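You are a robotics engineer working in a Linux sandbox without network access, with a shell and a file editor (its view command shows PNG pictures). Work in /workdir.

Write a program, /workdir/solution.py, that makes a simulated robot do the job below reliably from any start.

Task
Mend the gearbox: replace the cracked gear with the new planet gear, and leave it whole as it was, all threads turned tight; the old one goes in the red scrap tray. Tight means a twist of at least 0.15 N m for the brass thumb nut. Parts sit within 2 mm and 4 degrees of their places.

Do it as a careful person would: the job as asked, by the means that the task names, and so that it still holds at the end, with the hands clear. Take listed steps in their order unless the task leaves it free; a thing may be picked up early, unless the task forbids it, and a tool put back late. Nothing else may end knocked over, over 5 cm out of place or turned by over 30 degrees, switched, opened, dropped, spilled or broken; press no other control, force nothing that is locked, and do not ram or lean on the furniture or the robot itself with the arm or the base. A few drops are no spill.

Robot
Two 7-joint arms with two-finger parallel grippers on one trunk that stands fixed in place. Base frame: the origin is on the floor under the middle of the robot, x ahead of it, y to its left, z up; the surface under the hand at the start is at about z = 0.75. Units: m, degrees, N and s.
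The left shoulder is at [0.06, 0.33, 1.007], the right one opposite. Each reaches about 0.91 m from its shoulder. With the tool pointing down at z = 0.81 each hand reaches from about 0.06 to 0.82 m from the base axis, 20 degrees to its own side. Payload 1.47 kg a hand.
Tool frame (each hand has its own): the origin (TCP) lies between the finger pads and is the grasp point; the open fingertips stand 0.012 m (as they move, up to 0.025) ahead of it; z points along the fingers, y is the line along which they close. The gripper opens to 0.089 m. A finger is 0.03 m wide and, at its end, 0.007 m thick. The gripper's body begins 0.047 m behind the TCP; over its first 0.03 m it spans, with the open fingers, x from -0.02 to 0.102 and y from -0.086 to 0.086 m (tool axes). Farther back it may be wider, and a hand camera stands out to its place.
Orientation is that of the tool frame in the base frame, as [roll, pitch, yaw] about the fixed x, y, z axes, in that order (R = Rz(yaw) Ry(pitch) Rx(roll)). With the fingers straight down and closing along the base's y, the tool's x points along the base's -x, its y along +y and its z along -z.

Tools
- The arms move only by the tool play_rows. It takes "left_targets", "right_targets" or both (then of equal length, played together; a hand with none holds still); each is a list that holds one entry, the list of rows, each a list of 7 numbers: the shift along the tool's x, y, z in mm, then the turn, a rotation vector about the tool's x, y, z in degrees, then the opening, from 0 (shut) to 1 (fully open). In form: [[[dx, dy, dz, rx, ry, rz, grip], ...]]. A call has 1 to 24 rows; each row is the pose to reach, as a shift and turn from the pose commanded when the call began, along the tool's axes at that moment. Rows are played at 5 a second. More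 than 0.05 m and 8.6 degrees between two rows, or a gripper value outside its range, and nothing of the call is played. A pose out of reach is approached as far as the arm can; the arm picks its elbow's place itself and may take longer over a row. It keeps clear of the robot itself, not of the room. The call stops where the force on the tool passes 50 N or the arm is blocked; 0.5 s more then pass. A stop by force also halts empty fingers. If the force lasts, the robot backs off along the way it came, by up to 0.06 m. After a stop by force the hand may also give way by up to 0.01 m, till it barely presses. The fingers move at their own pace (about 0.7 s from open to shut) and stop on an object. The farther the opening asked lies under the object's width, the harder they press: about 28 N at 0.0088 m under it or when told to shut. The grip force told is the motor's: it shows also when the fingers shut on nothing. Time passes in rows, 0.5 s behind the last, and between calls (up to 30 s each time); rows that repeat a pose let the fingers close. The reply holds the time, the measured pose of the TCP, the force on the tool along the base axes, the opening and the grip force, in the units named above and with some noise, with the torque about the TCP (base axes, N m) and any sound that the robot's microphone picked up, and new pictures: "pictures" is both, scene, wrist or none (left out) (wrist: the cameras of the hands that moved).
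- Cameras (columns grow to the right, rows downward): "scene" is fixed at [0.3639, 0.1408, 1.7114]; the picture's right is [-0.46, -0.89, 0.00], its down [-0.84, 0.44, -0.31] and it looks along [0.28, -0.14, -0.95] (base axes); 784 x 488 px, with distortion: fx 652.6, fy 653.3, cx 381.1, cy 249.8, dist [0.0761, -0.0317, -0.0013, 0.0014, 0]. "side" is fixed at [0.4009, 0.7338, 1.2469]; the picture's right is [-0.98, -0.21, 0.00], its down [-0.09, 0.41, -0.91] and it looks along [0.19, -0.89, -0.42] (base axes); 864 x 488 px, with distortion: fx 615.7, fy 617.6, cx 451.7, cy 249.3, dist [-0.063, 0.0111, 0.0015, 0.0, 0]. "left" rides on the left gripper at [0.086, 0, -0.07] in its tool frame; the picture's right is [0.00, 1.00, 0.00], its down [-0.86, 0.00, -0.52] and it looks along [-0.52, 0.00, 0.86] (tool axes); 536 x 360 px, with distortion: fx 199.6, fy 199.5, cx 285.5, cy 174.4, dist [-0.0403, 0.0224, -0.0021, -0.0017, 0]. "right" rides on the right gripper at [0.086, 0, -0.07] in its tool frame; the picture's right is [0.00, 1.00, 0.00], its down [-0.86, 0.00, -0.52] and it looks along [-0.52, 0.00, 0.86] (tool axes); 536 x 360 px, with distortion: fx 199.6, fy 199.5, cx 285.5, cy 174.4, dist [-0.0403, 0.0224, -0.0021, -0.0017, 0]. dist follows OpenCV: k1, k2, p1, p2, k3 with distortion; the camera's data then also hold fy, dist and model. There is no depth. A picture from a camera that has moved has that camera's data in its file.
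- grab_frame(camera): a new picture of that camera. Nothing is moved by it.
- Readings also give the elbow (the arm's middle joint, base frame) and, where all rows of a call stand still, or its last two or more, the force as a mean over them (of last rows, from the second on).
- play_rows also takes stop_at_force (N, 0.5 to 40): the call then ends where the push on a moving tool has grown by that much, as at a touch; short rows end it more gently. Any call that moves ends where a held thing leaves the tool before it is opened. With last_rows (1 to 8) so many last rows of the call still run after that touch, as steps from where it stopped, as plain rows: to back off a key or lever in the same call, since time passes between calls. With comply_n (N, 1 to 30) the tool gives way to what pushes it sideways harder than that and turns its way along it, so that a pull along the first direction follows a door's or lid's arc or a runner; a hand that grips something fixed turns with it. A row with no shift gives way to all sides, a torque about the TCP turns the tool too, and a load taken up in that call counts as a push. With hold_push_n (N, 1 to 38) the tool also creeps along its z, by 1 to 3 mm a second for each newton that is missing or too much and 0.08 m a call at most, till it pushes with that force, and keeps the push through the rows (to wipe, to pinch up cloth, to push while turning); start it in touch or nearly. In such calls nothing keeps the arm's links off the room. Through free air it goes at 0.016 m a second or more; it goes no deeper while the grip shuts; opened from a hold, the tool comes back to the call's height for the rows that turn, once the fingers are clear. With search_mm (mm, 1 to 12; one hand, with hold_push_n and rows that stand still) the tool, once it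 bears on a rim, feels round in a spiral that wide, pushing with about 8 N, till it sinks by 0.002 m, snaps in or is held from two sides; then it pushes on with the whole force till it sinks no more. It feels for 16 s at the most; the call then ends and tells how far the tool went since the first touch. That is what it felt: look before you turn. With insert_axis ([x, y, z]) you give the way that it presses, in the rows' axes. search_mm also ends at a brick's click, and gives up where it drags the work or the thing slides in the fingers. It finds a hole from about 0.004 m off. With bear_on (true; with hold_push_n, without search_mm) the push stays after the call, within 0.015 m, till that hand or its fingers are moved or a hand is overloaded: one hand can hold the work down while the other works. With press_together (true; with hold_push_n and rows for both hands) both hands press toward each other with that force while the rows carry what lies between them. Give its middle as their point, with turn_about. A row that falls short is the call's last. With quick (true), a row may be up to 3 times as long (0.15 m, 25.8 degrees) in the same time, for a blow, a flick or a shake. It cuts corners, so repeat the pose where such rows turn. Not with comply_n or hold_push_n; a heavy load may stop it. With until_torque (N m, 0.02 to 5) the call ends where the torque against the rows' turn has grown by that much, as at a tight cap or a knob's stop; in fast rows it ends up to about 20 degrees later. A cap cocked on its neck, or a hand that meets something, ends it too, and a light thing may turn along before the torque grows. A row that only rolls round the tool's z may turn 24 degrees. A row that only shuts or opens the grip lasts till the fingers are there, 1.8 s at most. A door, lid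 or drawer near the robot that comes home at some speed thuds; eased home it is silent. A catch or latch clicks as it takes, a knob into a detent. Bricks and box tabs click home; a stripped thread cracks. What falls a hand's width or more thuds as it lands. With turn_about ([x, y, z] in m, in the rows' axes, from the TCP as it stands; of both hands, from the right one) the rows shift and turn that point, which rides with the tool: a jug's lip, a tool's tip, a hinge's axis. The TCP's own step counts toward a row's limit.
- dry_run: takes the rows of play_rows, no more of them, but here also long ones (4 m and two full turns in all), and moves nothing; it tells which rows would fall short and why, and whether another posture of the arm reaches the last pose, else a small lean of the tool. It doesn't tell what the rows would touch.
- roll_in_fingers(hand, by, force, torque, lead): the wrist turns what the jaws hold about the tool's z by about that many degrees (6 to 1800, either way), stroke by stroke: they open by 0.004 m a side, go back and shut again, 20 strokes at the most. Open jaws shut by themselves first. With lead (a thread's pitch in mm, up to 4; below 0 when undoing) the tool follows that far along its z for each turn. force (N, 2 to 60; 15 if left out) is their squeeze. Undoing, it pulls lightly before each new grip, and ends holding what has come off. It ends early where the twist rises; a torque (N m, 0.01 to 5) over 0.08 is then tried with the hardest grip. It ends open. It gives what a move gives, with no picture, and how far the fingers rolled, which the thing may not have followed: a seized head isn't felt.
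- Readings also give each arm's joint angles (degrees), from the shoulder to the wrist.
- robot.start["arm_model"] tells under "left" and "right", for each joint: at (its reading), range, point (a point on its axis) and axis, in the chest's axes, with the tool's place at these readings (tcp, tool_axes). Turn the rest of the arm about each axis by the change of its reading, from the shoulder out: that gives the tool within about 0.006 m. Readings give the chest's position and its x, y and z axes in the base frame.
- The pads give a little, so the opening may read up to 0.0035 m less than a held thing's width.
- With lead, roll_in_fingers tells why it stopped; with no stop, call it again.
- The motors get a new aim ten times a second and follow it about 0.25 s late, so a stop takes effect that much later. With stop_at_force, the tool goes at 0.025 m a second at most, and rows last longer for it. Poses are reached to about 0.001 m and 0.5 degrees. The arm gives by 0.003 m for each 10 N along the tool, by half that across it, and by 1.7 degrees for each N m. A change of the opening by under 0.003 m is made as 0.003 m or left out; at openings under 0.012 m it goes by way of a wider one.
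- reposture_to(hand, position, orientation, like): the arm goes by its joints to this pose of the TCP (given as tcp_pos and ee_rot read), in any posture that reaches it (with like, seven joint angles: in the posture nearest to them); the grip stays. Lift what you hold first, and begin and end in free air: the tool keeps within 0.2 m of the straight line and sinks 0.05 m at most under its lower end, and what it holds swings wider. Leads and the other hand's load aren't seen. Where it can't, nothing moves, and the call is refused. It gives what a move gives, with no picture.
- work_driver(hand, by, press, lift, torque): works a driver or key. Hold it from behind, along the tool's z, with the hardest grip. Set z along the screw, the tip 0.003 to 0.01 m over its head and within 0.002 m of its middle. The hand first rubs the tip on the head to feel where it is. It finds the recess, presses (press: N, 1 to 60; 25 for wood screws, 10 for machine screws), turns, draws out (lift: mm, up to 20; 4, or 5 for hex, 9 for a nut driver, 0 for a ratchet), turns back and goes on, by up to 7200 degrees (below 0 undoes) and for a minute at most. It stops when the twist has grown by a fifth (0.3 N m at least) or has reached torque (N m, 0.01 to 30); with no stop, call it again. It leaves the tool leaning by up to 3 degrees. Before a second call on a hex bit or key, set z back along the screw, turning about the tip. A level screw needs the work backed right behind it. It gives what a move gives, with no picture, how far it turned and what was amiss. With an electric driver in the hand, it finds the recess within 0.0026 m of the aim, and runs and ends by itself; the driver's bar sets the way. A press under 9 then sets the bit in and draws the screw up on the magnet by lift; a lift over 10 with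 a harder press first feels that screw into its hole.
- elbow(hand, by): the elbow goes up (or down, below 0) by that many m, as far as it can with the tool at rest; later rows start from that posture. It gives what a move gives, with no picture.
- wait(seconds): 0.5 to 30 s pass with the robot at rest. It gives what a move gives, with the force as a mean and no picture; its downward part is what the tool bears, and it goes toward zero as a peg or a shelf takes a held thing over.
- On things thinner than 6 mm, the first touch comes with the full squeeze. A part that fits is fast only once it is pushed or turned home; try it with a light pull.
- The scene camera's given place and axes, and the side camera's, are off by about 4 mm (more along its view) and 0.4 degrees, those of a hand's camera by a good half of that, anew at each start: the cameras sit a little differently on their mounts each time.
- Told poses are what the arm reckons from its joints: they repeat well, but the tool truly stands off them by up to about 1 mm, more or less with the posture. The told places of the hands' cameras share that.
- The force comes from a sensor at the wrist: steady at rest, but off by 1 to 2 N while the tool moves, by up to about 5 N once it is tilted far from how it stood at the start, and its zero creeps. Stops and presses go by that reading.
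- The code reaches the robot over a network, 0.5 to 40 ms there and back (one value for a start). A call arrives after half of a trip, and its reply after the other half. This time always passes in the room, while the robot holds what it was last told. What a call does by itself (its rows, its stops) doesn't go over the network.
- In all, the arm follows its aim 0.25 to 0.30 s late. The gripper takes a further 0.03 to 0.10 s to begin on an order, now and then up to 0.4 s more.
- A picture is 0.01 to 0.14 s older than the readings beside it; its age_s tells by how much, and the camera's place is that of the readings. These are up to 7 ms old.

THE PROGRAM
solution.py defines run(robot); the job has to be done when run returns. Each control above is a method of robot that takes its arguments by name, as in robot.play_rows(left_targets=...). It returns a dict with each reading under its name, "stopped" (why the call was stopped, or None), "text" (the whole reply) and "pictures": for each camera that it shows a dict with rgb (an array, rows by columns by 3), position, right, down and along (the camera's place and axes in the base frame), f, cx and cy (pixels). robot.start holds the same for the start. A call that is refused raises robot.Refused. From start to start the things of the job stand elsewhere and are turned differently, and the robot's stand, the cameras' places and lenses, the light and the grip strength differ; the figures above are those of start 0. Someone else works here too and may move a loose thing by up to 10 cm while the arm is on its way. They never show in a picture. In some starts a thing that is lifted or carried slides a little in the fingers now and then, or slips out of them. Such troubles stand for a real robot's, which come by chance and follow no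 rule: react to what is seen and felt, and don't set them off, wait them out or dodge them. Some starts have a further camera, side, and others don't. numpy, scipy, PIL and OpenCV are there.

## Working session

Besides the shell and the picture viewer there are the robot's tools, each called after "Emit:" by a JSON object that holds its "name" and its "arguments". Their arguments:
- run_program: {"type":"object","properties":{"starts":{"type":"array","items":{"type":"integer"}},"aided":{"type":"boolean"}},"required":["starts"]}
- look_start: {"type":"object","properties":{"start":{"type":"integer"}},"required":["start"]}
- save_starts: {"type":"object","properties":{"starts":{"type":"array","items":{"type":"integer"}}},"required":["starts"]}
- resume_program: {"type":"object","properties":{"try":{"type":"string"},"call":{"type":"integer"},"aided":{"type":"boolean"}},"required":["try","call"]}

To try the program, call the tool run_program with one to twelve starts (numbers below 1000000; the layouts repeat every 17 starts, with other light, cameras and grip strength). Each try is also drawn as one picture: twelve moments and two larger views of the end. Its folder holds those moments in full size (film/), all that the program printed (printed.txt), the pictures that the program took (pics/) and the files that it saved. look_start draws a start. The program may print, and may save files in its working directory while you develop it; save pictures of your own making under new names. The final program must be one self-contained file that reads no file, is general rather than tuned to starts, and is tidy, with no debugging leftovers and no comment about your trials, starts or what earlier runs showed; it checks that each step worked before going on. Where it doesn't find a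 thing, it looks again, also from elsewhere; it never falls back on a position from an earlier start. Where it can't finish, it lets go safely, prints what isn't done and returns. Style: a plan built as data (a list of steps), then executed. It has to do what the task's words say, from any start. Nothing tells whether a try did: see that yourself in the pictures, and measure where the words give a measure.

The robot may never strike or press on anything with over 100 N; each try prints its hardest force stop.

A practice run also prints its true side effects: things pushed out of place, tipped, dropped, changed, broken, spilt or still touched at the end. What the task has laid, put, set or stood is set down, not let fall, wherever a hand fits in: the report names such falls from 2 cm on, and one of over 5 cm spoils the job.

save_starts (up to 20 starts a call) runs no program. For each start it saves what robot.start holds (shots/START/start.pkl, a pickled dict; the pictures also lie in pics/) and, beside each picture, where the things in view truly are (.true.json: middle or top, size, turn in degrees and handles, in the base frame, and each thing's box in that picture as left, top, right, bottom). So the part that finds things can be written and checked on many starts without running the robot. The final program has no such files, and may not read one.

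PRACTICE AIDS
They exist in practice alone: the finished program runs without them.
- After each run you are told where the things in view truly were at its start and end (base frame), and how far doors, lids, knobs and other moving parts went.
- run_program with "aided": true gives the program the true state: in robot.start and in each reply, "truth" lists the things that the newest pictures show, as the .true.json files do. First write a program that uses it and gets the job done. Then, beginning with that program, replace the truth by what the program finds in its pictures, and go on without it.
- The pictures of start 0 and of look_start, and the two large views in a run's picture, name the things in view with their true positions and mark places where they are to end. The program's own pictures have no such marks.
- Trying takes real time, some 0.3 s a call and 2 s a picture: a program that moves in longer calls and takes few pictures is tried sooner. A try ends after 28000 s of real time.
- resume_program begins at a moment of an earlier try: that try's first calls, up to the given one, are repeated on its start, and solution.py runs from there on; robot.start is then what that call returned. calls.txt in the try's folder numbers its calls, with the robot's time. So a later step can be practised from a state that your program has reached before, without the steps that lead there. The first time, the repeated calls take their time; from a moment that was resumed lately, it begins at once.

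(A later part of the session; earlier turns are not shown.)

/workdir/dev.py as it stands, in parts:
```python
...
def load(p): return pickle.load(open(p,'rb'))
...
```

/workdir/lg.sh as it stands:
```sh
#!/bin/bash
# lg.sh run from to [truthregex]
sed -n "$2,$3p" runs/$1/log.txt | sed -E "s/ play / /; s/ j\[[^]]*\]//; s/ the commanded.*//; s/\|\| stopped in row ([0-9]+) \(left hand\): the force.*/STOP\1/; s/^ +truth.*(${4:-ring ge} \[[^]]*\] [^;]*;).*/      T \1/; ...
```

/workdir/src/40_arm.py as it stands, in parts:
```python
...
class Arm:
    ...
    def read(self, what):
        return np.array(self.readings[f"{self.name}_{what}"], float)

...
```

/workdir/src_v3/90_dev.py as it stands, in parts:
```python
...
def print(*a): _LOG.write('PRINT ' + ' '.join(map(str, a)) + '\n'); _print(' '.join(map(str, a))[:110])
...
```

```bash
cd /workdir && cat src/10_view.py src/20_find.py src/30_parts.py
```

```text
# ---------------------------------------------------------------- pictures

def unit(degrees):
    """The level unit vector at that heading."""
    a = np.radians(degrees)
    return np.array([np.cos(a), np.sin(a), 0.0])


def spokes(count):
    """Level unit vectors at even steps round the circle."""
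    angles = np.arange(count) * 2 * np.pi / count
    return np.stack([np.cos(angles), np.sin(angles), np.zeros(count)], -1)


def heading(v):
    return float(np.degrees(np.arctan2(v[1], v[0])))


def wrap(angle, period=360.0):
    return (angle + period / 2) % period - period / 2


def apart(a, b):
    """Distance between two points as seen from above."""
    return float(np.hypot(a[0] - b[0], a[1] - b[1]))


def at(point, z):
    return np.array([point[0], point[1], z], float)


def without_cast(rgb):
    """The picture with its grey things made neutral."""
    high, low = rgb.max(-1), rgb.min(-1)
    grey = rgb[(high - low < 0.25 * high) & (high > 40) & (high < 240)]
    if len(grey) < 1000:
        return rgb
    cast = np.median(grey / grey.mean(-1, keepdims=True), 0)
    return (rgb / cast).clip(0, 255).astype(np.float32)


def painted(rgb, paint):
    """How well each pixel fits the paint, from 0 to 1."""
    hue, spread, least = paint
    h, s, v = cv2.split(cv2.cvtColor(rgb / 255, cv2.COLOR_RGB2HSV))
    return (2 * (1.25 - abs(wrap(h - hue)) / spread)).clip(0, 1) * (10 * (s - least)).clip(0, 1) * (v > 0.07)


def glaring(rgb):
    """How far each pixel is bleached by a lamp's reflection, from 0 to 1."""
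    return ((np.median(rgb, -1) - 190) / 30).clip(0, 1)


def brightness(rgb):
    return np.log(rgb.mean(-1) + 8)


def morph(image, operation, radius, shape=cv2.MORPH_ELLIPSE):
    return cv2.morphologyEx(image, operation, cv2.getStructuringElement(shape, (2 * int(radius) + 1,) * 2))


class View:
    """A picture with its camera; `mount` corrects the camera's told place and axes."""

    def __init__(self, picture, mount=None):
        self.picture = picture
        self.rgb = without_cast(np.asarray(picture["rgb"], np.float32))
        self.bench_grey = np.median(self.rgb[:len(self.rgb) // 2].mean(-1))
        self.focal = np.array([picture["f"], picture.get("fy", picture["f"])], float)
        self.middle = np.array([picture["cx"], picture["cy"]], float)
        self.dist = np.array(picture.get("dist", np.zeros(5)), float)
        self.told_place = np.array(picture["position"], float)
        self.told_axes = np.array([picture[k] for k in ("right", "down", "along")], float).T
        self.remount(np.zeros(6) if mount is None else mount)

    def remount(self, mount):
        self.place = self.told_place + self.told_axes @ mount[:3]
        self.axes = self.told_axes @ Rotation.from_rotvec(mount[3:]).as_matrix()

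    def project(self, points):
        q = (np.asarray(points, float) - self.place) @ self.axes
        depth = np.maximum(q[..., 2], 1e-4)
        x, y = np.clip(q[..., 0] / depth, -2, 2), np.clip(q[..., 1] / depth, -2, 2)
        k1, k2, p1, p2, k3 = self.dist
        r2 = x * x + y * y
        radial = 1 + r2 * (k1 + r2 * (k2 + r2 * k3))
        u = x * radial + 2 * p1 * x * y + p2 * (r2 + 2 * x * x)
        v = y * radial + p1 * (r2 + 2 * y * y) + 2 * p2 * x * y
        return np.stack([u, v], -1) * self.focal + self.middle

    def sample(self, points):
        """Colours at a 2-D array of points in space, and which of them are in the picture."""
        uv = self.project(points).astype(np.float32)
        rows, cols = self.rgb.shape[:2]
        seen = (uv[..., 0] > 1) & (uv[..., 0] < cols - 2) & (uv[..., 1] > 1) & (uv[..., 1] < rows - 2)
        colours = cv2.remap(self.rgb, uv[..., 0], uv[..., 1], cv2.INTER_CUBIC, borderMode=cv2.BORDER_REPLICATE)
        return np.clip(colours, 0, 255), seen

    def clear(self, points):
        """Which points lie in the part of a hand camera's picture that the wide open fingers leave free."""
        across, down, along = np.moveaxis((points - self.place) @ self.axes, -1, 0)
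        return down < np.where(abs(across) < 0.3 * along, 0.6, 0.17) * along

    def plan(self, centre, half, step):
        """The level plane through `centre`, redrawn as from straight above."""
        return Plan(self, np.asarray(centre, float), half, step)

    def around(self, centre, radii, count=72):
        """Colours on level circles about `centre`: one row for each heading."""
        return self.sample(centre + spokes(count)[:, None] * np.asarray(radii)[None, :, None])


class Plan:
    """A top view: columns run along x, rows along y."""

    def __init__(self, view, centre, half, step):
        ticks = np.arange(-round(half / step), round(half / step) + 1) * step
        self.step = step
        self.points = centre + np.stack([*np.meshgrid(ticks, ticks), np.zeros((len(ticks),) * 2)], -1)
        self.rgb, self.seen = view.sample(self.points)

    def kernel(self, reach):
        """Coordinates of a square filter that reaches so far from its middle."""
        ticks = np.arange(-np.ceil(reach / self.step), np.ceil(reach / self.step) + 1) * self.step
        return np.meshgrid(ticks, ticks)

    def mean(self, image, mask):
        return cv2.filter2D(image.astype(np.float32), -1, (mask / mask.sum()).astype(np.float32))

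    def band(self, image, inner, outer):
        """Mean of `image` over a ring about each point."""
        r = np.hypot(*self.kernel(outer))
        return self.mean(image, (r >= inner) & (r <= outer))

    def peaks(self, score, least, spacing, most=8):
        score, found = np.where(self.seen, score, -np.inf), []
        while len(found) < most and score.max() > least:
            index = np.unravel_index(np.argmax(score), score.shape)
            found.append(self.points[index].copy())
            score[np.linalg.norm(self.points - found[-1], axis=-1) < spacing] = -np.inf
        return found

# ---------------------------------------------------------------- measuring in a picture

def find_hole(view, guess, radius, reach, face, rim=2.0):
    """The middle of a dark round hole in a level face, within `reach` of `guess`; None if there is none.

    `face` tells how well colours fit that face, which reaches `rim` times as far out as the hole.
    """
    plan = view.plan(guess, reach + (rim + 0.5) * radius, radius / 10)
    light = brightness(plan.rgb)
    x, y = plan.kernel(rim * radius)
    r, bearing = np.hypot(x, y), np.arctan2(y, x)
    border = (r > 1.25 * radius) & (r < rim * radius)
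    sides = [plan.mean(light, border & (np.cos(bearing - a) > 0.7)) for a in np.arange(6) * np.pi / 3]
    darker = np.sort(sides, 0)[:3].mean(0) - plan.band(light, 0, 0.8 * radius)
    darker *= (plan.mean(face(plan.rgb), border) > 0.5) & (np.linalg.norm(plan.points - guess, axis=-1) < reach)
    for middle in plan.peaks(darker, 0.2, 1.0, most=1):
        middle, size = fit_edge(view, middle, radius)
        if 0.6 < size < 1.42:
            return middle
    return None


def fit_edge(view, centre, radius):
    """The circle of about that radius along which the brightness rises outward: its middle, and its size in radii."""
    radii, count = radius * np.linspace(0.4, 1.6, 25), 48
    for _ in range(3):
        rise = np.diff(view.around(centre, radii, count)[0].mean(-1), axis=1).clip(0) ** 2 + 1e-9
        edge = rise @ (radii[1:] + radii[:-1]) / 2 / rise.sum(1)
        weight = np.sqrt(rise.sum(1) / np.median(rise.sum(1))).clip(0, 1)
        fit = least_squares(lambda q: weight * (spokes(count)[:, :2] @ q[:2] + q[2] - edge / radius), [0, 0, 1],
                            loss="soft_l1", f_scale=0.05)
        centre = centre + [*fit.x[:2] * radius, 0]
    return centre, fit.x[2]


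def ripple(values, order, weight=1.0):
    """Heading and strength of the pattern that repeats `order` times in values taken round a circle."""
    weight = weight * np.ones(len(values))
    turns = np.exp(2j * np.pi * order * np.arange(len(values)) / len(values))
    wave = np.average((values - np.average(values, weights=weight)) * turns, weights=weight)
    return float(np.degrees(np.angle(wave)) / order), float(abs(wave))


def studs_of(centre, turn, scale=1.0):
    return [centre + scale * STUD_CIRCLE * unit(turn + 120 * k) for k in range(3)]


def calibrate(sightings, top, turn, height_doubt):
    """Fit a hand camera's mount and the gearbox's place to the nuts' holes, seen from several sides.

    `sightings` holds (view, number of the nut, pixel). Returns the mount, the point amid the nuts' tops,
    the first nut's heading and the worst miss in pixels.
    """
    def misses(q):
        studs, pixels = studs_of(q[6:9], q[9]), []
        for view, k, seen in sightings:
            view.remount(q[:6])
            pixels.append((view.project(studs[k]) - seen) / 0.3)
        return np.concatenate([*pixels, q[:3] / 0.003, q[3:6] / np.radians(0.25), [(q[8] - top[2]) / height_doubt]])

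    fit = least_squares(misses, [*np.zeros(6), *top, turn], x_scale=[0.001] * 9 + [1.0])
    return fit.x[:6], fit.x[6:9], float(fit.x[9]), 0.3 * abs(fit.fun[:-7]).max()

# ---------------------------------------------------------------- the parts

Drum = namedtuple("Drum", "radius low high inner off heading", defaults=(0.0, 0.0, 0.0))


@lru_cache(maxsize=None)
def surface(drums, step):
    """Points about `step` apart on upright cylinders or tubes, each `off` the origin at its heading."""
    def ticks(first, last):
        return np.linspace(first, last, int((last - first) / step) + 2)

    points = []
    for radius, low, high, inner, off, bearing in drums:
        profile = {(r, z) for z in (low, high) for r in ticks(inner, radius)}
        profile |= {(r, z) for r in (inner, radius) for z in ticks(low, high) if r}
        points += [r * spokes(int(2 * np.pi * r / step) + 1) + UP * z + off * unit(bearing) for r, z in sorted(profile)]
    return np.vstack(points)


class Part:
    """A loose part: `place` is the middle of its underside, `turn` the heading of a tooth, spoke or long side.

    `hints` gives places where a wide picture may show it; `measure` gives place and turn from a close one.
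    """
    radius = height = width = opening = bore = 0.0
    drums = ()          # its shape, with the bulk of it first
    ledge = 0.0         # height of what lies under the fingertips beside the grip
    clearance = 0.002   # how far the fingertips stay above that
    grip_circle = 0.0   # how far from its middle it is gripped
    slack = 0.12        # more opening for the hand whose camera's mount has not been measured

    def __init__(self, name, paint):
        self.name, self.paint, self.place, self.turn = name, paint, None, 0.0
        self.tilt = Rotation.identity()
        self.seat = None        # where it belongs in the gearbox
        self.fitted = False
        self.fallen = False     # it fell from some height and has not been set down since
        self.astray = False     # it may lie anywhere and anyhow
        self.covered = False    # astray, and not to be had while the cover is on
        self.pinched = []       # since it went astray: yaw and lean of each pinch, and how upright it then lay
        self.swing = 35.0       # the roll of the wrist with which it is best picked up

    @property
    def axis(self):
        return self.tilt.apply(UP)

    def tipped(self, yaw):
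        """By how much its top is tipped toward a heading."""
        return float(np.degrees(np.arctan2(self.axis @ unit(yaw), self.axis[2])))

    def lay(self, place, rotation):
        """Note a pose that may be any way up."""
        self.place, self.tilt = place, Rotation.align_vectors([rotation.apply(UP)], [UP])[0]
        self.turn = heading((self.tilt.inv() * rotation).apply(unit(0)))

    def stand(self, place, fitted=False):
        self.place, self.tilt, self.fitted = place, Rotation.identity(), fitted
        self.astray, self.covered, self.pinched = False, False, []

    def tried(self, yaw, lean):
        """How many pinches with that lean have left it lying as it does; those with that yaw count twice."""
        return sum(1 + (abs(wrap(yaw - old_yaw)) < 18) for old_yaw, old_lean, upright in self.pinched
                   if abs(lean - old_lean) < 12 and abs(upright - self.axis[2]) < 0.3)

    def posed(self, points):
        return self.place + (self.tilt * Rotation.from_euler("z", self.turn, degrees=True)).apply(points)

    def points(self, step=0.004):
        return self.posed(surface(self.drums, step))

    def confirm(self, views):
        """Put right what the outline of a fallen part leaves in doubt."""

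    def put_lean(self, upright, leans):
        """The lean, out of a range, at which to let go of the part, given the lean at which it would be upright."""
        return np.clip(upright, *leans)

    def handles(self):
        """The pieces by which it can be gripped after a fall."""
        return self.drums

    def grips(self):
        """Each way to take the part: the hand's yaw, the point under the fingertips, and how much worse it is."""
        return [(yaw, self.place, 0) for yaw in range(0, 360, 10)]

    def measure_held(self, view, place, turn):
        """Place and turn of the part in the hand, given where it is thought to be; None if it does not show there."""
        return self.measure(view, place, 0.007)

    def hints(self, view, centre, half):
        plan = view.plan(centre + UP * 0.7 * self.height, half, 0.002)
        colour = self.colour(plan.rgb) * plan.seen
        score = plan.band(colour, 0.3 * self.radius, 0.8 * self.radius) - plan.band(
            colour, self.radius + 0.008, self.radius + 0.014)
        return [at(point, centre[2]) for point in plan.peaks(score, 0.3, 1.8 * self.radius)]


class Nut(Part):
    radius, height, width, opening, bore = NUT_RADIUS, NUT_HEIGHT, 2 * NUT_RADIUS, 0.40, NUT_HOLE
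    drums = (Drum(NUT_RADIUS, COLLAR_HEIGHT, NUT_HEIGHT), Drum(COLLAR_RADIUS, 0, COLLAR_HEIGHT))
    clearance = 0.0035

    @staticmethod
    def colour(rgb):
        """Brass, or the glare of its polished face."""
        return np.maximum(painted(rgb, BRASS), glaring(rgb))

    def measure(self, view, guess, reach):
        hole = find_hole(view, guess + UP * self.height, NUT_HOLE, reach, self.colour, rim=3.0)
        return None if hole is None else (hole - UP * self.height, 0.0)

    def confirm(self, views):
        """A nut that lies flat has much the same outline either way up; but on its head, its far edge seems nearer its hole."""
        middle, radii, edges = self.posed(UP * self.height / 2), np.linspace(0.0045, 0.0135, 19), []
        for view in views if abs(self.axis[2]) > 0.94 else []:
            hole = find_hole(view, middle + UP * self.height / 2, NUT_HOLE, 0.004, self.colour, rim=3.0)
            if hole is not None:
                away = spokes(72) @ unit(heading(hole - view.place)) > 0.96
                rgb = view.around(hole, radii)[0][away].mean(0)
                edges.append(radii[1 + np.argmax(np.linalg.norm(rgb[2:] - rgb[:-2], axis=1))])
        if edges and (np.median(edges) > 0.01) != (self.axis[2] > 0):
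            self.lay(2 * middle - self.place, self.tilt * Rotation.from_euler("x", np.pi))


class Gear(Part):
    radius, height, width, opening, bore = GEAR_RADIUS, GEAR_HEIGHT, 2 * HUB_RADIUS, 0.33, BORE_RADIUS
    ledge = TEETH_HEIGHT
    drums = (Drum(GEAR_RADIUS, 0, TEETH_HEIGHT), Drum(HUB_RADIUS, TEETH_HEIGHT, GEAR_HEIGHT))
    PITCH, PROPPED = 360 / GEAR_TEETH, 134

    def __init__(self, name, paint):
        super().__init__(name, paint)
        self.mesh = 0.0         # angle from the hand's yaw to a tooth that the gearbox wants
        self.set_back = 0.003   # the hub is held off the fingers' middle, so that they clear the ring gear

    def colour(self, rgb):
        if self.paint != PALE:
            return painted(rgb, ORANGE)
        low, high = rgb.min(-1), rgb.max(-1)
        return (low > 0.65 * high) * (low / np.percentile(low, 40).clip(15) - 1).clip(0, 1) ** 0.5

    def face(self, rgb):
        if self.paint == PALE:
            return 1.0 * (rgb.min(-1) > 0.6 * rgb.max(-1))
        return np.maximum(painted(rgb, WARM), glaring(rgb))

    def teeth(self, view, place):
        """Heading of a tooth, from the gear's outline; in a slanting view, from the side that faces the camera."""
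        edges = [view.around(place + UP * z, np.linspace(0.0178, 0.0192, 4), 8 * GEAR_TEETH)[0] for z in (0, TEETH_HEIGHT)]
        tooth = np.min([((rgb[..., 0] - rgb[..., 1]) / (rgb[..., 0] + 25)).clip(0).mean(1) for rgb in edges], 0)
        slanting = apart(view.place, place) > 0.4 * (view.place[2] - place[2])
        off = abs(wrap(np.arange(len(tooth)) * 360 / len(tooth) - heading(view.place - place)))
        return ripple(tooth, GEAR_TEETH, (1 - off / 40).clip(0) if slanting else 1.0)[0]

    def measure(self, view, guess, reach):
        bore = find_hole(view, guess + UP * self.height, BORE_RADIUS, reach, self.face, rim=1.9)
        return None if bore is None else (bore - UP * self.height, self.teeth(view, bore - UP * self.height))

    def put_lean(self, upright, leans):
        """On its edge it would topple; if it cannot be righted at once, it is left propped on its hub."""
        left = upright - np.clip(upright, *leans)
        return np.clip(upright - np.sign(left) * self.PROPPED * (abs(left) > 60), *leans)

    def on_pin(self):
        """Whether it lies so close to its stud that the stud must pass through its bore."""
        disc = self.posed(UP * TEETH_HEIGHT / 2)
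        return self.seat is not None and apart(disc, self.seat) < 0.006 and disc[2] < self.seat[2] + STUD_TOP - PLATE_TOP

    def grips(self):
        yaws = self.turn - self.mesh + self.PITCH * np.arange(GEAR_TEETH)
        return [(yaw, self.place - more * self.set_back * unit(yaw), 2 * (more - 1)) for yaw in yaws for more in (1, 2.5)]


class Cover(Part):
    radius, height, width, opening, bore = RING_RADIUS, COVER_HEIGHT, BOSS_WIDTH, 0.30, BORE_RADIUS
    bosses = tuple(Drum(BOSS_WIDTH / 2, 0, COVER_HEIGHT, 0, STUD_CIRCLE, bearing) for bearing in (0, 120, 240))
    drums = (Drum(RING_RADIUS, 0, COVER_HEIGHT, COVER_INNER), *bosses,
             *[Drum(SPOKE_WIDTH / 2, 0, COVER_HEIGHT, 0, off, bearing) for off in (0.004, 0.011, 0.018, 0.042) for bearing in (0, 120, 240)])
    grip_circle, slack = 0.026, 0.0

    @staticmethod
    def colour(rgb):
        return painted(rgb, BLUE)

    def hints(self, view, centre, half, step=0.002):
        plan = view.plan(centre + UP * self.height, half + 0.075, step)
        blue = self.colour(plan.rgb) * plan.seen
        score = plan.band(blue, COVER_INNER, self.radius) - plan.band(blue, 0.064, 0.072) - 0.4 * plan.band(blue, 0.016, 0.04)
        score *= np.linalg.norm(plan.points - at(centre, plan.points[0, 0, 2]), axis=-1) < 1.42 * half
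        return [at(point, centre[2]) for point in plan.peaks(score, 0.3, 0.1)]

    def measure(self, view, guess, reach):
        for place in self.hints(view, guess, reach, 0.001)[:1]:
            top = place + UP * self.height
            blue = self.colour(view.around(top, np.linspace(0.016, 0.042, 8))[0]).mean(1)
            turn = self.turn + wrap(ripple(blue, 3)[0] - self.turn, 120)
            return self.by_holes(view, place, turn) or (place, turn)
        return None

    def measure_held(self, view, place, turn):
        """From the two holes away from the fingers; how far apart they seem tells how much the cover sags."""
        wanted = sorted(studs_of(place + UP * self.height, turn), key=lambda point: apart(point, view.place))[:2]
        holes = [find_hole(view, point, COVER_HOLE, 0.005, self.colour, rim=2.6) for point in wanted]
        if any(hole is None for hole in holes):
            return None
        one, other = view.place + (holes - view.place) * apart(*wanted) / apart(*holes)
        twist, sag = wrap(heading(one - other) - heading(wanted[0] - wanted[1])), wanted[0][2] - one[2]
        ahead = unit(heading(place - np.mean(wanted, 0)) + twist)
        tipped = -np.degrees(sag / (self.grip_circle + STUD_CIRCLE / 2))
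        middle = (one + other) / 2 + STUD_CIRCLE / 2 * (ahead - UP * np.radians(tipped))
        down = -UP - ahead * np.radians(tipped)
        return (middle + self.height * down, turn + twist, tipped) if abs(tipped) < 10 else None

    def lay(self, place, rotation):
        """It looks the same with either face up, and after each third of a turn."""
        if rotation.apply(UP)[2] < 0:
            place, rotation = place + rotation.apply(UP * self.height), rotation * Rotation.from_euler("x", np.pi)
        before = self.turn
        super().lay(place, rotation)
        self.turn = before + wrap(self.turn - before, 120)

    def by_holes(self, view, place, turn):
        """Place and turn from the holes for the studs, or None if fewer than two of them show."""
        wanted = np.array(studs_of(place + UP * self.height, turn))
        holes = [find_hole(view, point, COVER_HOLE, 0.005, self.colour, rim=2.6) for point in wanted]
        pairs = [(k, hole) for k, hole in enumerate(holes) if hole is not None]
        if len(pairs) < 2:
            return None
        fit = least_squares(lambda q: np.concatenate([(studs_of(at(q, 0), q[2])[k] - hole)[:2] * 1000 for k, hole in pairs]),
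                            [*place[:2], turn], x_scale=[0.001, 0.001, 1])
        return (at(fit.x, place[2]), float(fit.x[2])) if abs(fit.fun).max() < 0.8 else None

    def grips(self):
        return [(yaw, self.place + self.grip_circle * unit(yaw), 0) for yaw in self.turn + np.array([0, 120, 240])]

    def handles(self):
        rim = (RING_RADIUS - COVER_INNER) / 2
        return [*self.bosses, *[Drum(rim, 0, COVER_HEIGHT, 0, RING_RADIUS - rim, bearing) for bearing in range(0, 360, 30)]]


class Tray(Part):
    radius, height = np.hypot(*TRAY_SIZE) / 2, TRAY_HEIGHT

    def patches(self, view, centre, half, paint):
        """The patches of that paint, largest first: area, middle, heading of the long side, and lengths of the sides."""
        plan = view.plan(centre + UP * self.height, half, 0.002)
        red = morph(((painted(plan.rgb, paint) > 0.5) & plan.seen).astype(np.uint8), cv2.MORPH_OPEN, 1, cv2.MORPH_RECT)
        outlines = cv2.findContours(red, cv2.RETR_EXTERNAL, cv2.CHAIN_APPROX_SIMPLE)[0]
        for outline in sorted(outlines, key=cv2.contourArea, reverse=True):
            middle, sides, angle = cv2.minAreaRect(outline)
            yield (cv2.contourArea(outline) * plan.step ** 2, at(plan.points[0, 0, :2] + np.array(middle) * plan.step, centre[2]),
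                   angle + 90 * (sides[1] > sides[0]), (np.sort(sides)[::-1] + 1) * plan.step)

    def hints(self, view, centre, half):
        return [middle for area, middle, _, _ in self.patches(view, centre, half, RED) if area > 0.2 * np.prod(TRAY_SIZE)]

    def measure(self, view, guess, reach):
        """Glare may bleach the tray, so pink will do where red gives no patch of its size."""
        for paint in (RED, PINK):
            for _, middle, turn, sides in self.patches(view, guess, reach + 0.09, paint):
                if abs(sides - TRAY_SIZE).max() < 0.012:
                    return middle, turn
        return None

    def inside(self, points):
        x, y = (abs((points - self.place) @ unit(self.turn + a)) for a in (0, 90))
        return (x < TRAY_SIZE[0] / 2 - 0.004) & (y < TRAY_SIZE[1] / 2 - 0.004) & (points[..., 2] < self.place[2] + self.height)

    def holds(self, view, part):
        """Whether the tray's floor shows a patch that is not red, as large as that part."""
        plan = view.plan(self.place + UP * 0.01, self.radius, 0.001)
        inside = self.inside(plan.points) & plan.seen
        pale = (plan.rgb.min(-1) > 0.6 * plan.rgb.max(-1)) & (plan.rgb.min(-1) > 1.5 * np.median(plan.rgb.min(-1)[inside]))
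        return (pale & inside).sum() * plan.step ** 2 > 0.3 * np.pi * part.radius ** 2

    def points(self, step=0.004):
        long, short = np.diag([*TRAY_SIZE, 0])[:2] / 2
        rim = [side * a + f * b for a, b in ((long, short), (short, long)) for side in (-1, 1)
               for f in np.linspace(-1, 1, int(TRAY_SIZE[0] / step) + 2)]
        return self.posed(np.vstack([rim + UP * z for z in np.linspace(0, self.height, int(self.height / step) + 2)]))
```

```bash
cd /workdir && ls shots | head -30 | tr '\n' ' '; ls shots/0 shots/0/pics; python3 - <<'E'
import json,glob,numpy as np
for s in range(17):
    f=glob.glob(f'shots/{s}/**/*scene*.true.json',recursive=True)
    d=json.load(open(f[0]))
    T=d['things'] if isinstance(d,dict) and 'things' in d else d
    out=[]
    for t in (T if isinstance(T,list) else T.values()):
        n=t.get('name','')
        p=t.get('middle') or t.get('top') or t.get('position')
        if any(k in n for k in ('new','tray','cover')) or 'planet' in n:
            out.append((n[:14],np.round(np.array(p[:2])*1000).astype(int).tolist(),int(1000*np.hypot(p[0]-.38,p[1]+.29))))
    print(s,[o for o in out if 'tray' in o[0] or 'cover' in o[0] or o[2]<260])
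E
grep -l "would meet the other" runs/*/log.txt | tr '\n' ' '
```

```text
0 1 10 11 12 13 14 15 16 2 3 4 5 6 7 8 9 shots/0:
pics
start.pkl

shots/0/pics:
000_left.json
000_left.png
000_left.true.json
000_right.json
000_right.png
000_right.true.json
000_scene.json
000_scene.png
000_scene.true.json
000_side.json
000_side.png
000_side.true.json
runs/018_start6/log.txt runs/021_start38/log.txt runs/029_start47/log.txt Traceback (most recent call last):
  File "<stdin>", line 11, in <module>
TypeError: 'NoneType' object is not subscriptable
```

```bash
cd /workdir && grep -n "truth" runs/029_start63/log.txt | python3 -c "
import sys,re
last=None
for l in sys.stdin:
    n=l.split(':')[0]
    m=re.search(r'ring ge\w* ?\[([^\]]*)\] (\S+)',l); s=re.search(r'sun gea\w* ?\[([^\]]*)\] (\S+)',l)
    cur=(m.groups() if m else None, s.group(2) if s else None)
    if m and cur!=last: print(n,cur); last=cur
"; cat runs/029_start63/printed.txt | tail; ls runs/029_start63 | head -20
```

```text
8 (('636, 30, 811', '-90/0;'), '-90/0;')
312 (('636, 30, 811', '-90/0;'), '-94/0;')
482 (('637, 30, 811', '-94/0;'), '-75/0;')
trying again: the cracked gear slipped out of the fingers
trying again: the cover slipped out of the fingers
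trying again: the first nut slipped out of the fingers
trying again: the second nut slipped out of the fingers
the gearbox is mended
t=1140 calls=609 right elbow min -0.4181
calls.txt
film
film.png
log.txt
p11.pkl
p14.pkl
p210.pkl
p215.pkl
p227.pkl
p23.pkl
p230.pkl
p233.pkl
p237.pkl
p25.pkl
p258.pkl
p261.pkl
p264.pkl
p268.pkl
p27.pkl
p273.pkl
```

```bash
cd /workdir && python3 -c "
import json
d=json.load(open('shots/0/pics/000_scene.true.json')); print(str(d)[:900])"; ./lg.sh 029_start63 312 484 'zzzz' | grep -v "^ truth" | grep -v fit_pose | cut -c1-170 | awk 'NR>0' | grep -E "#|Again|INJ" | sed -n '1,200p' | grep -nE "STOP|INJ|Again|F\[[^]]*([2-9]|[1-9][0-9])\.[0-9]" | cut -c1-200
```

```text
{'time_s': 0.0, 'things': [{'name': 'sun gear', 'centre': [0.586, 0.03, 0.811], 'size': [0.028, 0.028, 0.02], 'yaw': -90.0, 'tilt': 0, 'foot_top_z': [0.801, 0.821], 'box': [372, 274, 390, 290]}, {'name': 'planet gear', 'centre': [0.616, 0.03, 0.811], 'size': [0.04, 0.039, 0.02], 'yaw': 10.0, 'tilt': 0, 'foot_top_z': [0.801, 0.821], 'box': [358, 252, 386, 277]}, {'name': 'planet gear', 'centre': [0.583, 0.2, 0.762], 'size': [0.04, 0.039, 0.02], 'yaw': 28.0, 'tilt': 0, 'foot_top_z': [0.752, 0.772], 'box': [266, 330, 294, 353]}, {'name': 'planet gear', 'centre': [0.571, 0.004, 0.811], 'size': [0.04, 0.039, 0.02], 'yaw': -110.0, 'tilt': 0, 'foot_top_z': [0.801, 0.821], 'box': [389, 270, 417, 295]}, {'name': 'ring gear', 'centre': [0.586, 0.03, 0.811], 'size': [0.148, 0.112, 0.02], 'yaw': -90.0, 'tilt': 0, 'foot_top_z': [0.801, 0.821], 'box': [335, 245, 428, 320]}, {'name': 'gearbox cover', '
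15: #242 t423 l n20 [0.1,0,19.8,0,0,0,0.3] -> [623.6,54.2,845.3] [179.9,0.1,-59.9] F[0.2,-0.1,0.9] T01 w24.7 stop_at_force=2.5 STOP8
24: #251 t443 l n16 [0.2,0.2,15.7,0,-0.1,0,0] -> [478.5,109.0,787.9] [-179.8,-0.1,-59.9] F[0.2,0,0.3] T01 w17.9 stop_at_force=2.5 STOP11
76: #303 t555 l n12 [0,0,11.0,0,0,0,0.3] -> [721.7,52.5,786.0] [179.7,0.1,-158.6] F[0.3,0.6,0.7] T0.0 w28.9 stop_at_force=2.5 STOP8
88: #315 t573 l n14 [0,0,14.0,0,-0.1,0,0] -> [624.5,50.8,837.1] [179.9,-0.2,-63.5] F[0.1,0.1,0.3] T0.0 w17.9 stop_at_force=2.5 STOP12
90: #317 t576 l n7 [0,0.1,6.0,0.1,-0.2,0,0.3] -> [625.1,50.9,834.9] [-180.0,0.2,-63.5] F[-0.1,0.6,1.1] T0.0 w29.6 stop_at_force=2.5 STOP7
98: #325 t590 l n11 [0,0,11.0,0,0,0,0.3] -> [602.5,185.3,776.5] [-179.9,0.2,-170.7] F[0.1,0.6,0.8] T0.01 w27.0 stop_at_force=2.5 STOP7
103:INJECTED drop of the cover at [601.6 185.3 846.1] row 3
105: present(,[636.6  31.  821.1],0.003222) !! Again('the cover slipped out of the fingers')
```

```bash
cd /workdir && sed -n 300,484p runs/029_start63/log.txt | python3 -c "
import sys,re
for l in sys.stdin:
    l=l.rstrip()
    if 'truth' in l:
        print('   T', ' | '.join(x.strip() for x in l.split(';') if re.search('sun|ring|planet',x))[:230])
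    elif re.search(r'#(23[5-9]|24[0-6]|30[5-9]|31[0-9]|32[0-9])\b',l) or 'INJ' in l or 'measure_held' in l or 'teeth' in l: print(l[:170])
" | uniq
```

```text
INJECTED drop of the cracked gear at [622.9  54.3 811.6] row 9
   T truth sun gea [636, 30, 811] -94/0 | planet  [666, 30, 811] 11/0 | planet  [728, 54, 762] 176/0 | planet  [621, 4, 811] -110/0 | ring ge [636, 30, 811] -90/0
    #235 t388 play l n2 [0.0, 0.0, -0.0, 0.0, 0.0, -45.2, 1.0] -> [619.3, 92.2, 899.2] [179.9, 0.1, 94.3] F[0.0, 0.1, 0.1] T0.01 w88.9 j[12, 30, 14, 88, -8, 63, 122]
    #236 t389 play l n1 [-0.1, 0.1, 0.0, 0.0, 0.0, 0.1, 1.0] -> [619.7, 91.4, 899.0] [179.9, 0.1, 94.0] F[-0.3, 0.3, -0.4] T0.0 w88.9 j[12, 31, 14, 87, -8, 63, 122]
    #237 t390 play l n2 [0.0, 0.0, 0.0, 0.0, 0.0, 0.0, 1.0] -> [619.7, 91.5, 899.0] [179.9, 0.1, 94.0] F[-0.2, 0.3, -0.4] T0.0 w88.9 j[12, 31, 14, 87, -8, 63, 122] pictur
   T truth sun gea [636, 30, 811] -94/0 | planet  [666, 30, 811] 11/0 | planet  [728, 54, 762] 176/0 | planet  [621, 4, 811] -110/0 | ring ge [636, 30, 811] -90/0
    #238 t410 play l n5 [0.0, 0.0, -0.0, 0.0, 0.0, 109.0, 0.3] -> [619.9, 91.7, 899.0] [-180.0, -0.1, -15.3] F[0.0, 0.2, 0.0] T0.01 w24.7 j[-2, 34, 33, 87, -20, 65, 19]
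    #239 t412 play l n6 [13.0, 34.9, 10.0, -0.0, -0.0, 45.0, 0.3] -> [623.2, 54.8, 888.6] [179.9, 0.1, -60.0] F[0.0, 0.1, -0.2] T0.0 w24.7 j[-1, 41, 39, 81, -26, 68, -19]
    #240 t417 play l n20 [-0.2, -0.1, 20.2, 0.0, -0.1, 0.0, 0.3] -> [623.3, 54.7, 868.7] [179.9, 0.1, -59.9] F[0.3, 0.4, -0.3] T0.0 w24.7 j[-1, 42, 38, 82, -27, 65, -19] 
    #241 t421 play l n20 [0.1, 0.1, 19.8, 0.0, 0.0, 0.0, 0.3] -> [622.9, 53.9, 848.4] [179.9, 0.1, -59.9] F[0.4, 0.0, 0.2] T0.0 w24.7 j[-1, 43, 37, 83, -28, 63, -18] stop
    #242 t423 play l n20 [0.1, 0.0, 19.8, 0.0, 0.0, 0.0, 0.3] -> [623.6, 54.2, 845.3] [179.9, 0.1, -59.9] F[0.2, -0.1, 0.9] T-0.01 w24.7 j[-2, 44, 38, 83, -29, 63, -18] s
    #243 t424 play l n2 [-0.1, 0.1, -43.8, 0.1, -0.0, -0.0, 0.3] -> [622.6, 54.4, 889.2] [179.9, 0.0, -59.9] F[0.1, 0.2, 0.0] T-0.01 w24.7 j[-2, 41, 40, 81, -27, 68, -19]
    #244 t425 play l n1 [-0.3, 0.2, 0.0, 0.0, 0.1, 0.1, 0.3] -> [622.6, 54.3, 889.0] [179.9, 0.1, -59.9] F[0.4, 0.3, 0.3] T0.0 w24.7 j[-2, 41, 40, 81, -27, 68, -19]
    #245 t427 play l n5 [0.0, -0.1, 40.7, 0.0, 0.0, 0.0, 0.3] -> [622.8, 54.5, 848.3] [179.9, 0.1, -59.9] F[0.3, 0.2, 0.2] T0.0 w24.7 j[-1, 44, 38, 83, -28, 63, -18] stop
    #246 t428 play l n1 [0.0, 0.0, 0.0, 0.0, 0.0, 0.0, 0.0] -> [622.8, 54.5, 848.4] [179.9, 0.1, -59.9] F[0.3, 0.3, 0.1] T0.0 w17.9 j[-1, 44, 38, 83, -28, 63, -18]
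   T truth sun gea [636, 30, 811] -94/0 | planet  [666, 30, 811] 11/0 | planet  [728, 54, 762] 176/0 | planet  [621, 4, 811] -110/0 | ring ge [636, 30, 811] -90/0
  teeth(cracked gear,pic277,[477.  111.9 751.1]) = -5.845 [0.0s]
   T truth sun gea [636, 30, 811] -94/0 | planet  [666, 30, 811] 11/0 | planet  [728, 54, 762] 176/0 | planet  [621, 4, 811] -110/0 | ring ge [636, 30, 811] -90/0
  teeth(new gear,pic299,[728.7  55.2 751.1]) = -8.341 [0.0s]
    #305 t557 play l n1 [0.0, 0.0, 0.0, 0.0, 0.0, 0.0, 0.0] -> [721.9, 52.3, 788.0] [-179.8, 0.1, -158.6] F[-0.1, 0.3, -0.1] T0.0 w17.9 j[17, 69, 16, 40, -16, 72, -131]
    #306 t558 play l n1 [-0.1, -0.2, -25.0, -0.1, -0.1, 0.0, 0.0] -> [721.8, 52.7, 812.0] [-179.8, 0.1, -158.6] F[0.0, 0.5, 0.0] T0.0 w17.9 j[17, 68, 16, 38, -16, 75, -13
    #307 t560 play l n3 [5.6, 5.5, -65.0, -0.0, 0.0, -0.0, 0.0] -> [714.6, 56.1, 877.9] [-179.7, 0.1, -158.6] F[0.2, 0.6, 0.1] T-0.01 w17.9 j[17, 62, 17, 38, -15, 81, -13
    #308 t562 play l n7 [84.6, 28.2, -0.2, -0.1, 0.1, -45.0, 0.0] -> [626.0, 50.6, 877.8] [179.9, -0.4, -113.8] F[0.1, 0.3, 0.0] T0.0 w17.9 j[17, 37, 13, 81, -8, 63, -83]
    #309 t564 play l n3 [0.0, 0.0, -0.0, 0.0, 0.0, -53.6, 0.0] -> [626.0, 50.9, 877.6] [-180.0, -0.2, -60.1] F[0.0, 0.4, -0.5] T0.0 w17.9 j[24, 36, 4, 82, -2, 62, -33]
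    #310 t564 play l n1 [-0.1, 0.1, -0.0, 0.0, -0.0, -0.0, 0.0] -> [626.0, 50.9, 877.5] [179.9, -0.3, -60.2] F[-0.1, 0.3, -0.5] T0.0 w17.9 j[24, 36, 4, 82, -2, 62, -33]
    #311 t564 grab  camera=left || taken
   T truth sun gea [636, 30, 811] -94/0 | planet  [666, 30, 811] 11/0 | planet  [622, 56, 852] -86/1 | planet  [621, 4, 811] -110/0 | ring ge [636, 30, 811] -90/0
  teeth(new gear,pic311,[622.8  56.6 841.7]) = -6.455 [0.0s]
  measure_held(new gear,pic311,[622.1  56.9 841.7],90.06) = ([622.8  56.6 841.7],-6.455) [0.0s]
    #312 t565 play l n1 [-0.6, 0.9, 0.3, 0.0, -0.0, 3.5, 0.0] -> [624.3, 51.8, 877.3] [179.9, -0.3, -63.5] F[0.2, 0.1, -0.4] T0.0 w17.9 j[23, 36, 4, 82, -2, 62, -36]
    #313 t566 play l n2 [0.1, 0.0, 16.6, 0.0, -0.0, 0.0, 0.0] -> [624.5, 50.9, 860.8] [179.9, -0.2, -63.5] F[-0.2, 0.2, -0.2] T0.01 w17.9 j[23, 37, 4, 83, -3, 60, -36] st
    #314 t570 play l n14 [-0.0, 0.0, 14.0, 0.0, 0.1, -0.0, 0.0] -> [624.6, 51.0, 846.8] [179.9, -0.2, -63.5] F[0.3, 0.1, -0.6] T0.0 w17.9 j[23, 38, 4, 84, -3, 58, -36] st
    #315 t573 play l n14 [-0.0, 0.0, 14.0, 0.0, -0.1, 0.0, 0.0] -> [624.5, 50.8, 837.1] [179.9, -0.2, -63.5] F[0.1, 0.1, 0.3] T0.0 w17.9 j[23, 38, 4, 84, -3, 57, -36] sto
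    #316 t574 play l n1 [0.0, 0.0, 0.0, 0.0, 0.0, 0.0, 0.3] -> [624.4, 50.8, 837.1] [179.9, -0.2, -63.5] F[0.2, 0.4, 0.0] T0.0 w29.6 j[23, 38, 4, 84, -3, 57, -36]
    #317 t576 play l n7 [0.0, 0.1, 6.0, 0.1, -0.2, -0.0, 0.3] -> [625.1, 50.9, 834.9] [-180.0, 0.2, -63.5] F[-0.1, 0.6, 1.1] T0.0 w29.6 j[23, 39, 4, 84, -3, 58, -35] stop
    #318 t576 play l n2 [-0.2, -0.0, -54.2, -0.0, -0.0, -0.0, 0.3] -> [624.1, 51.5, 889.2] [-180.0, 0.2, -63.5] F[0.3, 0.2, -0.6] T0.0 w29.6 j[23, 35, 4, 81, -3, 64, -35]
    #319 t578 play l n7 [-124.2, -58.7, 0.5, 0.1, 0.2, 45.0, 0.4] -> [621.4, 187.8, 888.7] [179.9, -0.1, -108.7] F[0.0, 0.4, 0.1] T0.0 w35.7 j[5, 25, 10, 97, -5, 58, -91]
    #320 t580 play l n3 [0.0, 0.0, -0.0, 0.0, 0.0, 61.8, 0.4] -> [621.4, 188.5, 889.4] [-179.8, 0.3, -170.3] F[0.0, 0.7, 0.2] T0.0 w35.7 j[-3, 26, 21, 97, -10, 58, -149]
    #321 t580 play l n1 [-0.2, 0.0, -0.0, -0.0, 0.0, -0.0, 0.4] -> [621.3, 188.2, 888.6] [-179.9, 0.2, -170.2] F[0.0, 0.6, 0.1] T0.0 w35.7 j[-3, 26, 20, 97, -10, 58, -149
    #322 t581 play l n2 [0.0, 0.0, 0.0, 0.0, 0.0, 0.0, 0.4] -> [621.3, 188.2, 888.6] [-179.9, 0.2, -170.2] F[0.0, 0.4, 0.1] T0.01 w35.7 j[-3, 26, 20, 97, -10, 58, -149] p
   T truth sun gea [636, 30, 811] -94/0 | planet  [666, 30, 811] 11/0 | planet  [621, 56, 811] -89/0 | planet  [621, 4, 811] -110/0 | ring ge [636, 30, 811] -90/0
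    #323 t583 play l n1 [19.5, 0.2, -0.2, -0.0, 0.1, 0.4, 0.3] -> [602.4, 185.3, 889.2] [-179.9, 0.2, -170.7] F[0.2, 0.0, 0.1] T0.0 w27.0 j[-4, 23, 21, 102, -10, 57, -149
    #324 t588 play l n11 [0.0, 0.0, 108.0, -0.0, 0.0, -0.0, 0.3] -> [602.2, 185.4, 780.8] [-179.9, 0.2, -170.7] F[0.1, 0.5, -0.1] T0.0 w27.0 j[-2, 33, 19, 106, -15, 43, -
    #325 t590 play l n11 [-0.0, -0.0, 11.0, -0.0, 0.0, -0.0, 0.3] -> [602.5, 185.3, 776.5] [-179.9, 0.2, -170.7] F[0.1, 0.6, 0.8] T0.01 w27.0 j[-2, 34, 19, 106, -15, 42, 
    #326 t590 play l n1 [-0.0, -0.1, -2.0, -0.1, 0.2, -0.0, 0.3] -> [602.5, 184.9, 778.5] [179.6, 0.1, -170.7] F[0.1, 0.5, -0.1] T0.0 w27.0 j[-2, 33, 18, 106, -15, 43, -1
    #327 t591 play l n1 [0.0, 0.0, 0.0, 0.0, 0.0, 0.0, 0.0] -> [602.5, 184.8, 778.7] [179.7, -0.1, -170.7] F[0.0, 0.0, 0.0] T0.01 w16.7 j[-2, 34, 18, 106, -15, 44, -146]
    #328 t593 play l n4 [0.1, 0.0, -92.6, 0.1, 0.1, 0.0, 0.0] -> [601.7, 185.3, 871.1] [179.9, -0.3, -170.7] F[0.0, 0.3, -0.5] T0.01 w16.7 j[-4, 25, 22, 103, -11, 55, -14
    #329 t595 play l n5 [-28.5, -134.9, -0.1, 0.0, -0.1, 7.7, 0.2] -> [652.8, 56.7, 870.6] [179.8, -0.3, -178.2] F[0.1, 0.5, 0.0] T0.0 w22.0 j[10, 44, 23, 72, -17, 67, -1
INJECTED drop of the cover at [601.6 185.3 846.1] row 3
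   T truth sun gea [636, 30, 811] -75/0 | planet  [666, 30, 811] 1/0 | planet  [621, 56, 811] -103/0 | planet  [621, 4, 811] -118/0 | ring ge [637, 30, 811] -94/0
```

```bash
cd /workdir && python3 - <<'E'
import json,glob,numpy as np,re,os
for s in range(17):
    d=json.load(open(f'shots/{s}/pics/000_scene.true.json'))
    out=[]
    for t in d['things']:
        n,p=t['name'],t.get('centre')
        if p and ('tray' in n or (n=='planet gear' and p[2]<0.78)):
            out.append((n[:8],np.round(np.array(p[:2])*1000).astype(int).tolist(),int(1000*np.hypot(p[0]-.38,p[1]+.29))))
    print(s,out)
res=[]
for f in sorted(glob.glob('runs/0[12]*/log.txt')):
    m=re.findall(r'ring ge \[([^\]]*)\] (\S+?)/(\d+)',open(f).read())
    if len(m)>3:
        a,b=m[0],m[-1]
        d=np.abs(np.array(eval(a[0]))-np.array(eval(b[0]))).max()
        res.append((f.split('/')[1],int(b[1])-int(a[1]),d))
print(len(res),[r for r in res if abs(r[1])>1 or r[2]>1])
E
```

```text
0 [('planet g', [583, 200], 530), ('red scra', [693, -154], 341)]
1 [('planet g', [497, 144], 449), ('red scra', [699, -52], 398)]
2 [('planet g', [574, -20], 332), ('red scra', [716, -90], 391)]
3 [('planet g', [619, 171], 519), ('red scra', [560, -76], 279)]
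4 [('planet g', [585, -100], 279)]
5 [('planet g', [674, 17], 425), ('red scra', [633, -88], 323)]
6 [('planet g', [551, -126], 236), ('red scra', [690, 83], 485)]
7 [('planet g', [749, -88], 420), ('red scra', [620, -134], 286)]
8 [('planet g', [596, -28], 339)]
9 [('planet g', [581, 179], 510), ('red scra', [506, -53], 268)]
10 [('planet g', [516, -50], 275), ('red scra', [695, 26], 446)]
11 [('planet g', [652, 148], 515)]
12 [('planet g', [728, 54], 489), ('red scra', [679, -125], 341)]
13 [('planet g', [426, -91], 204), ('red scra', [543, 101], 423)]
14 [('planet g', [641, 215], 568)]
15 [('planet g', [532, -181], 187), ('red scra', [705, -14], 426)]
16 [('planet g', [534, -52], 283)]
113 [('013_start0', -2, np.int64(1)), ('017_start10', -2, np.int64(1)), ('019_start1', -4, np.int64(1)), ('021_start30', 0, np.int64(8)), ('029_start63', -4, np.int64(1))]
```

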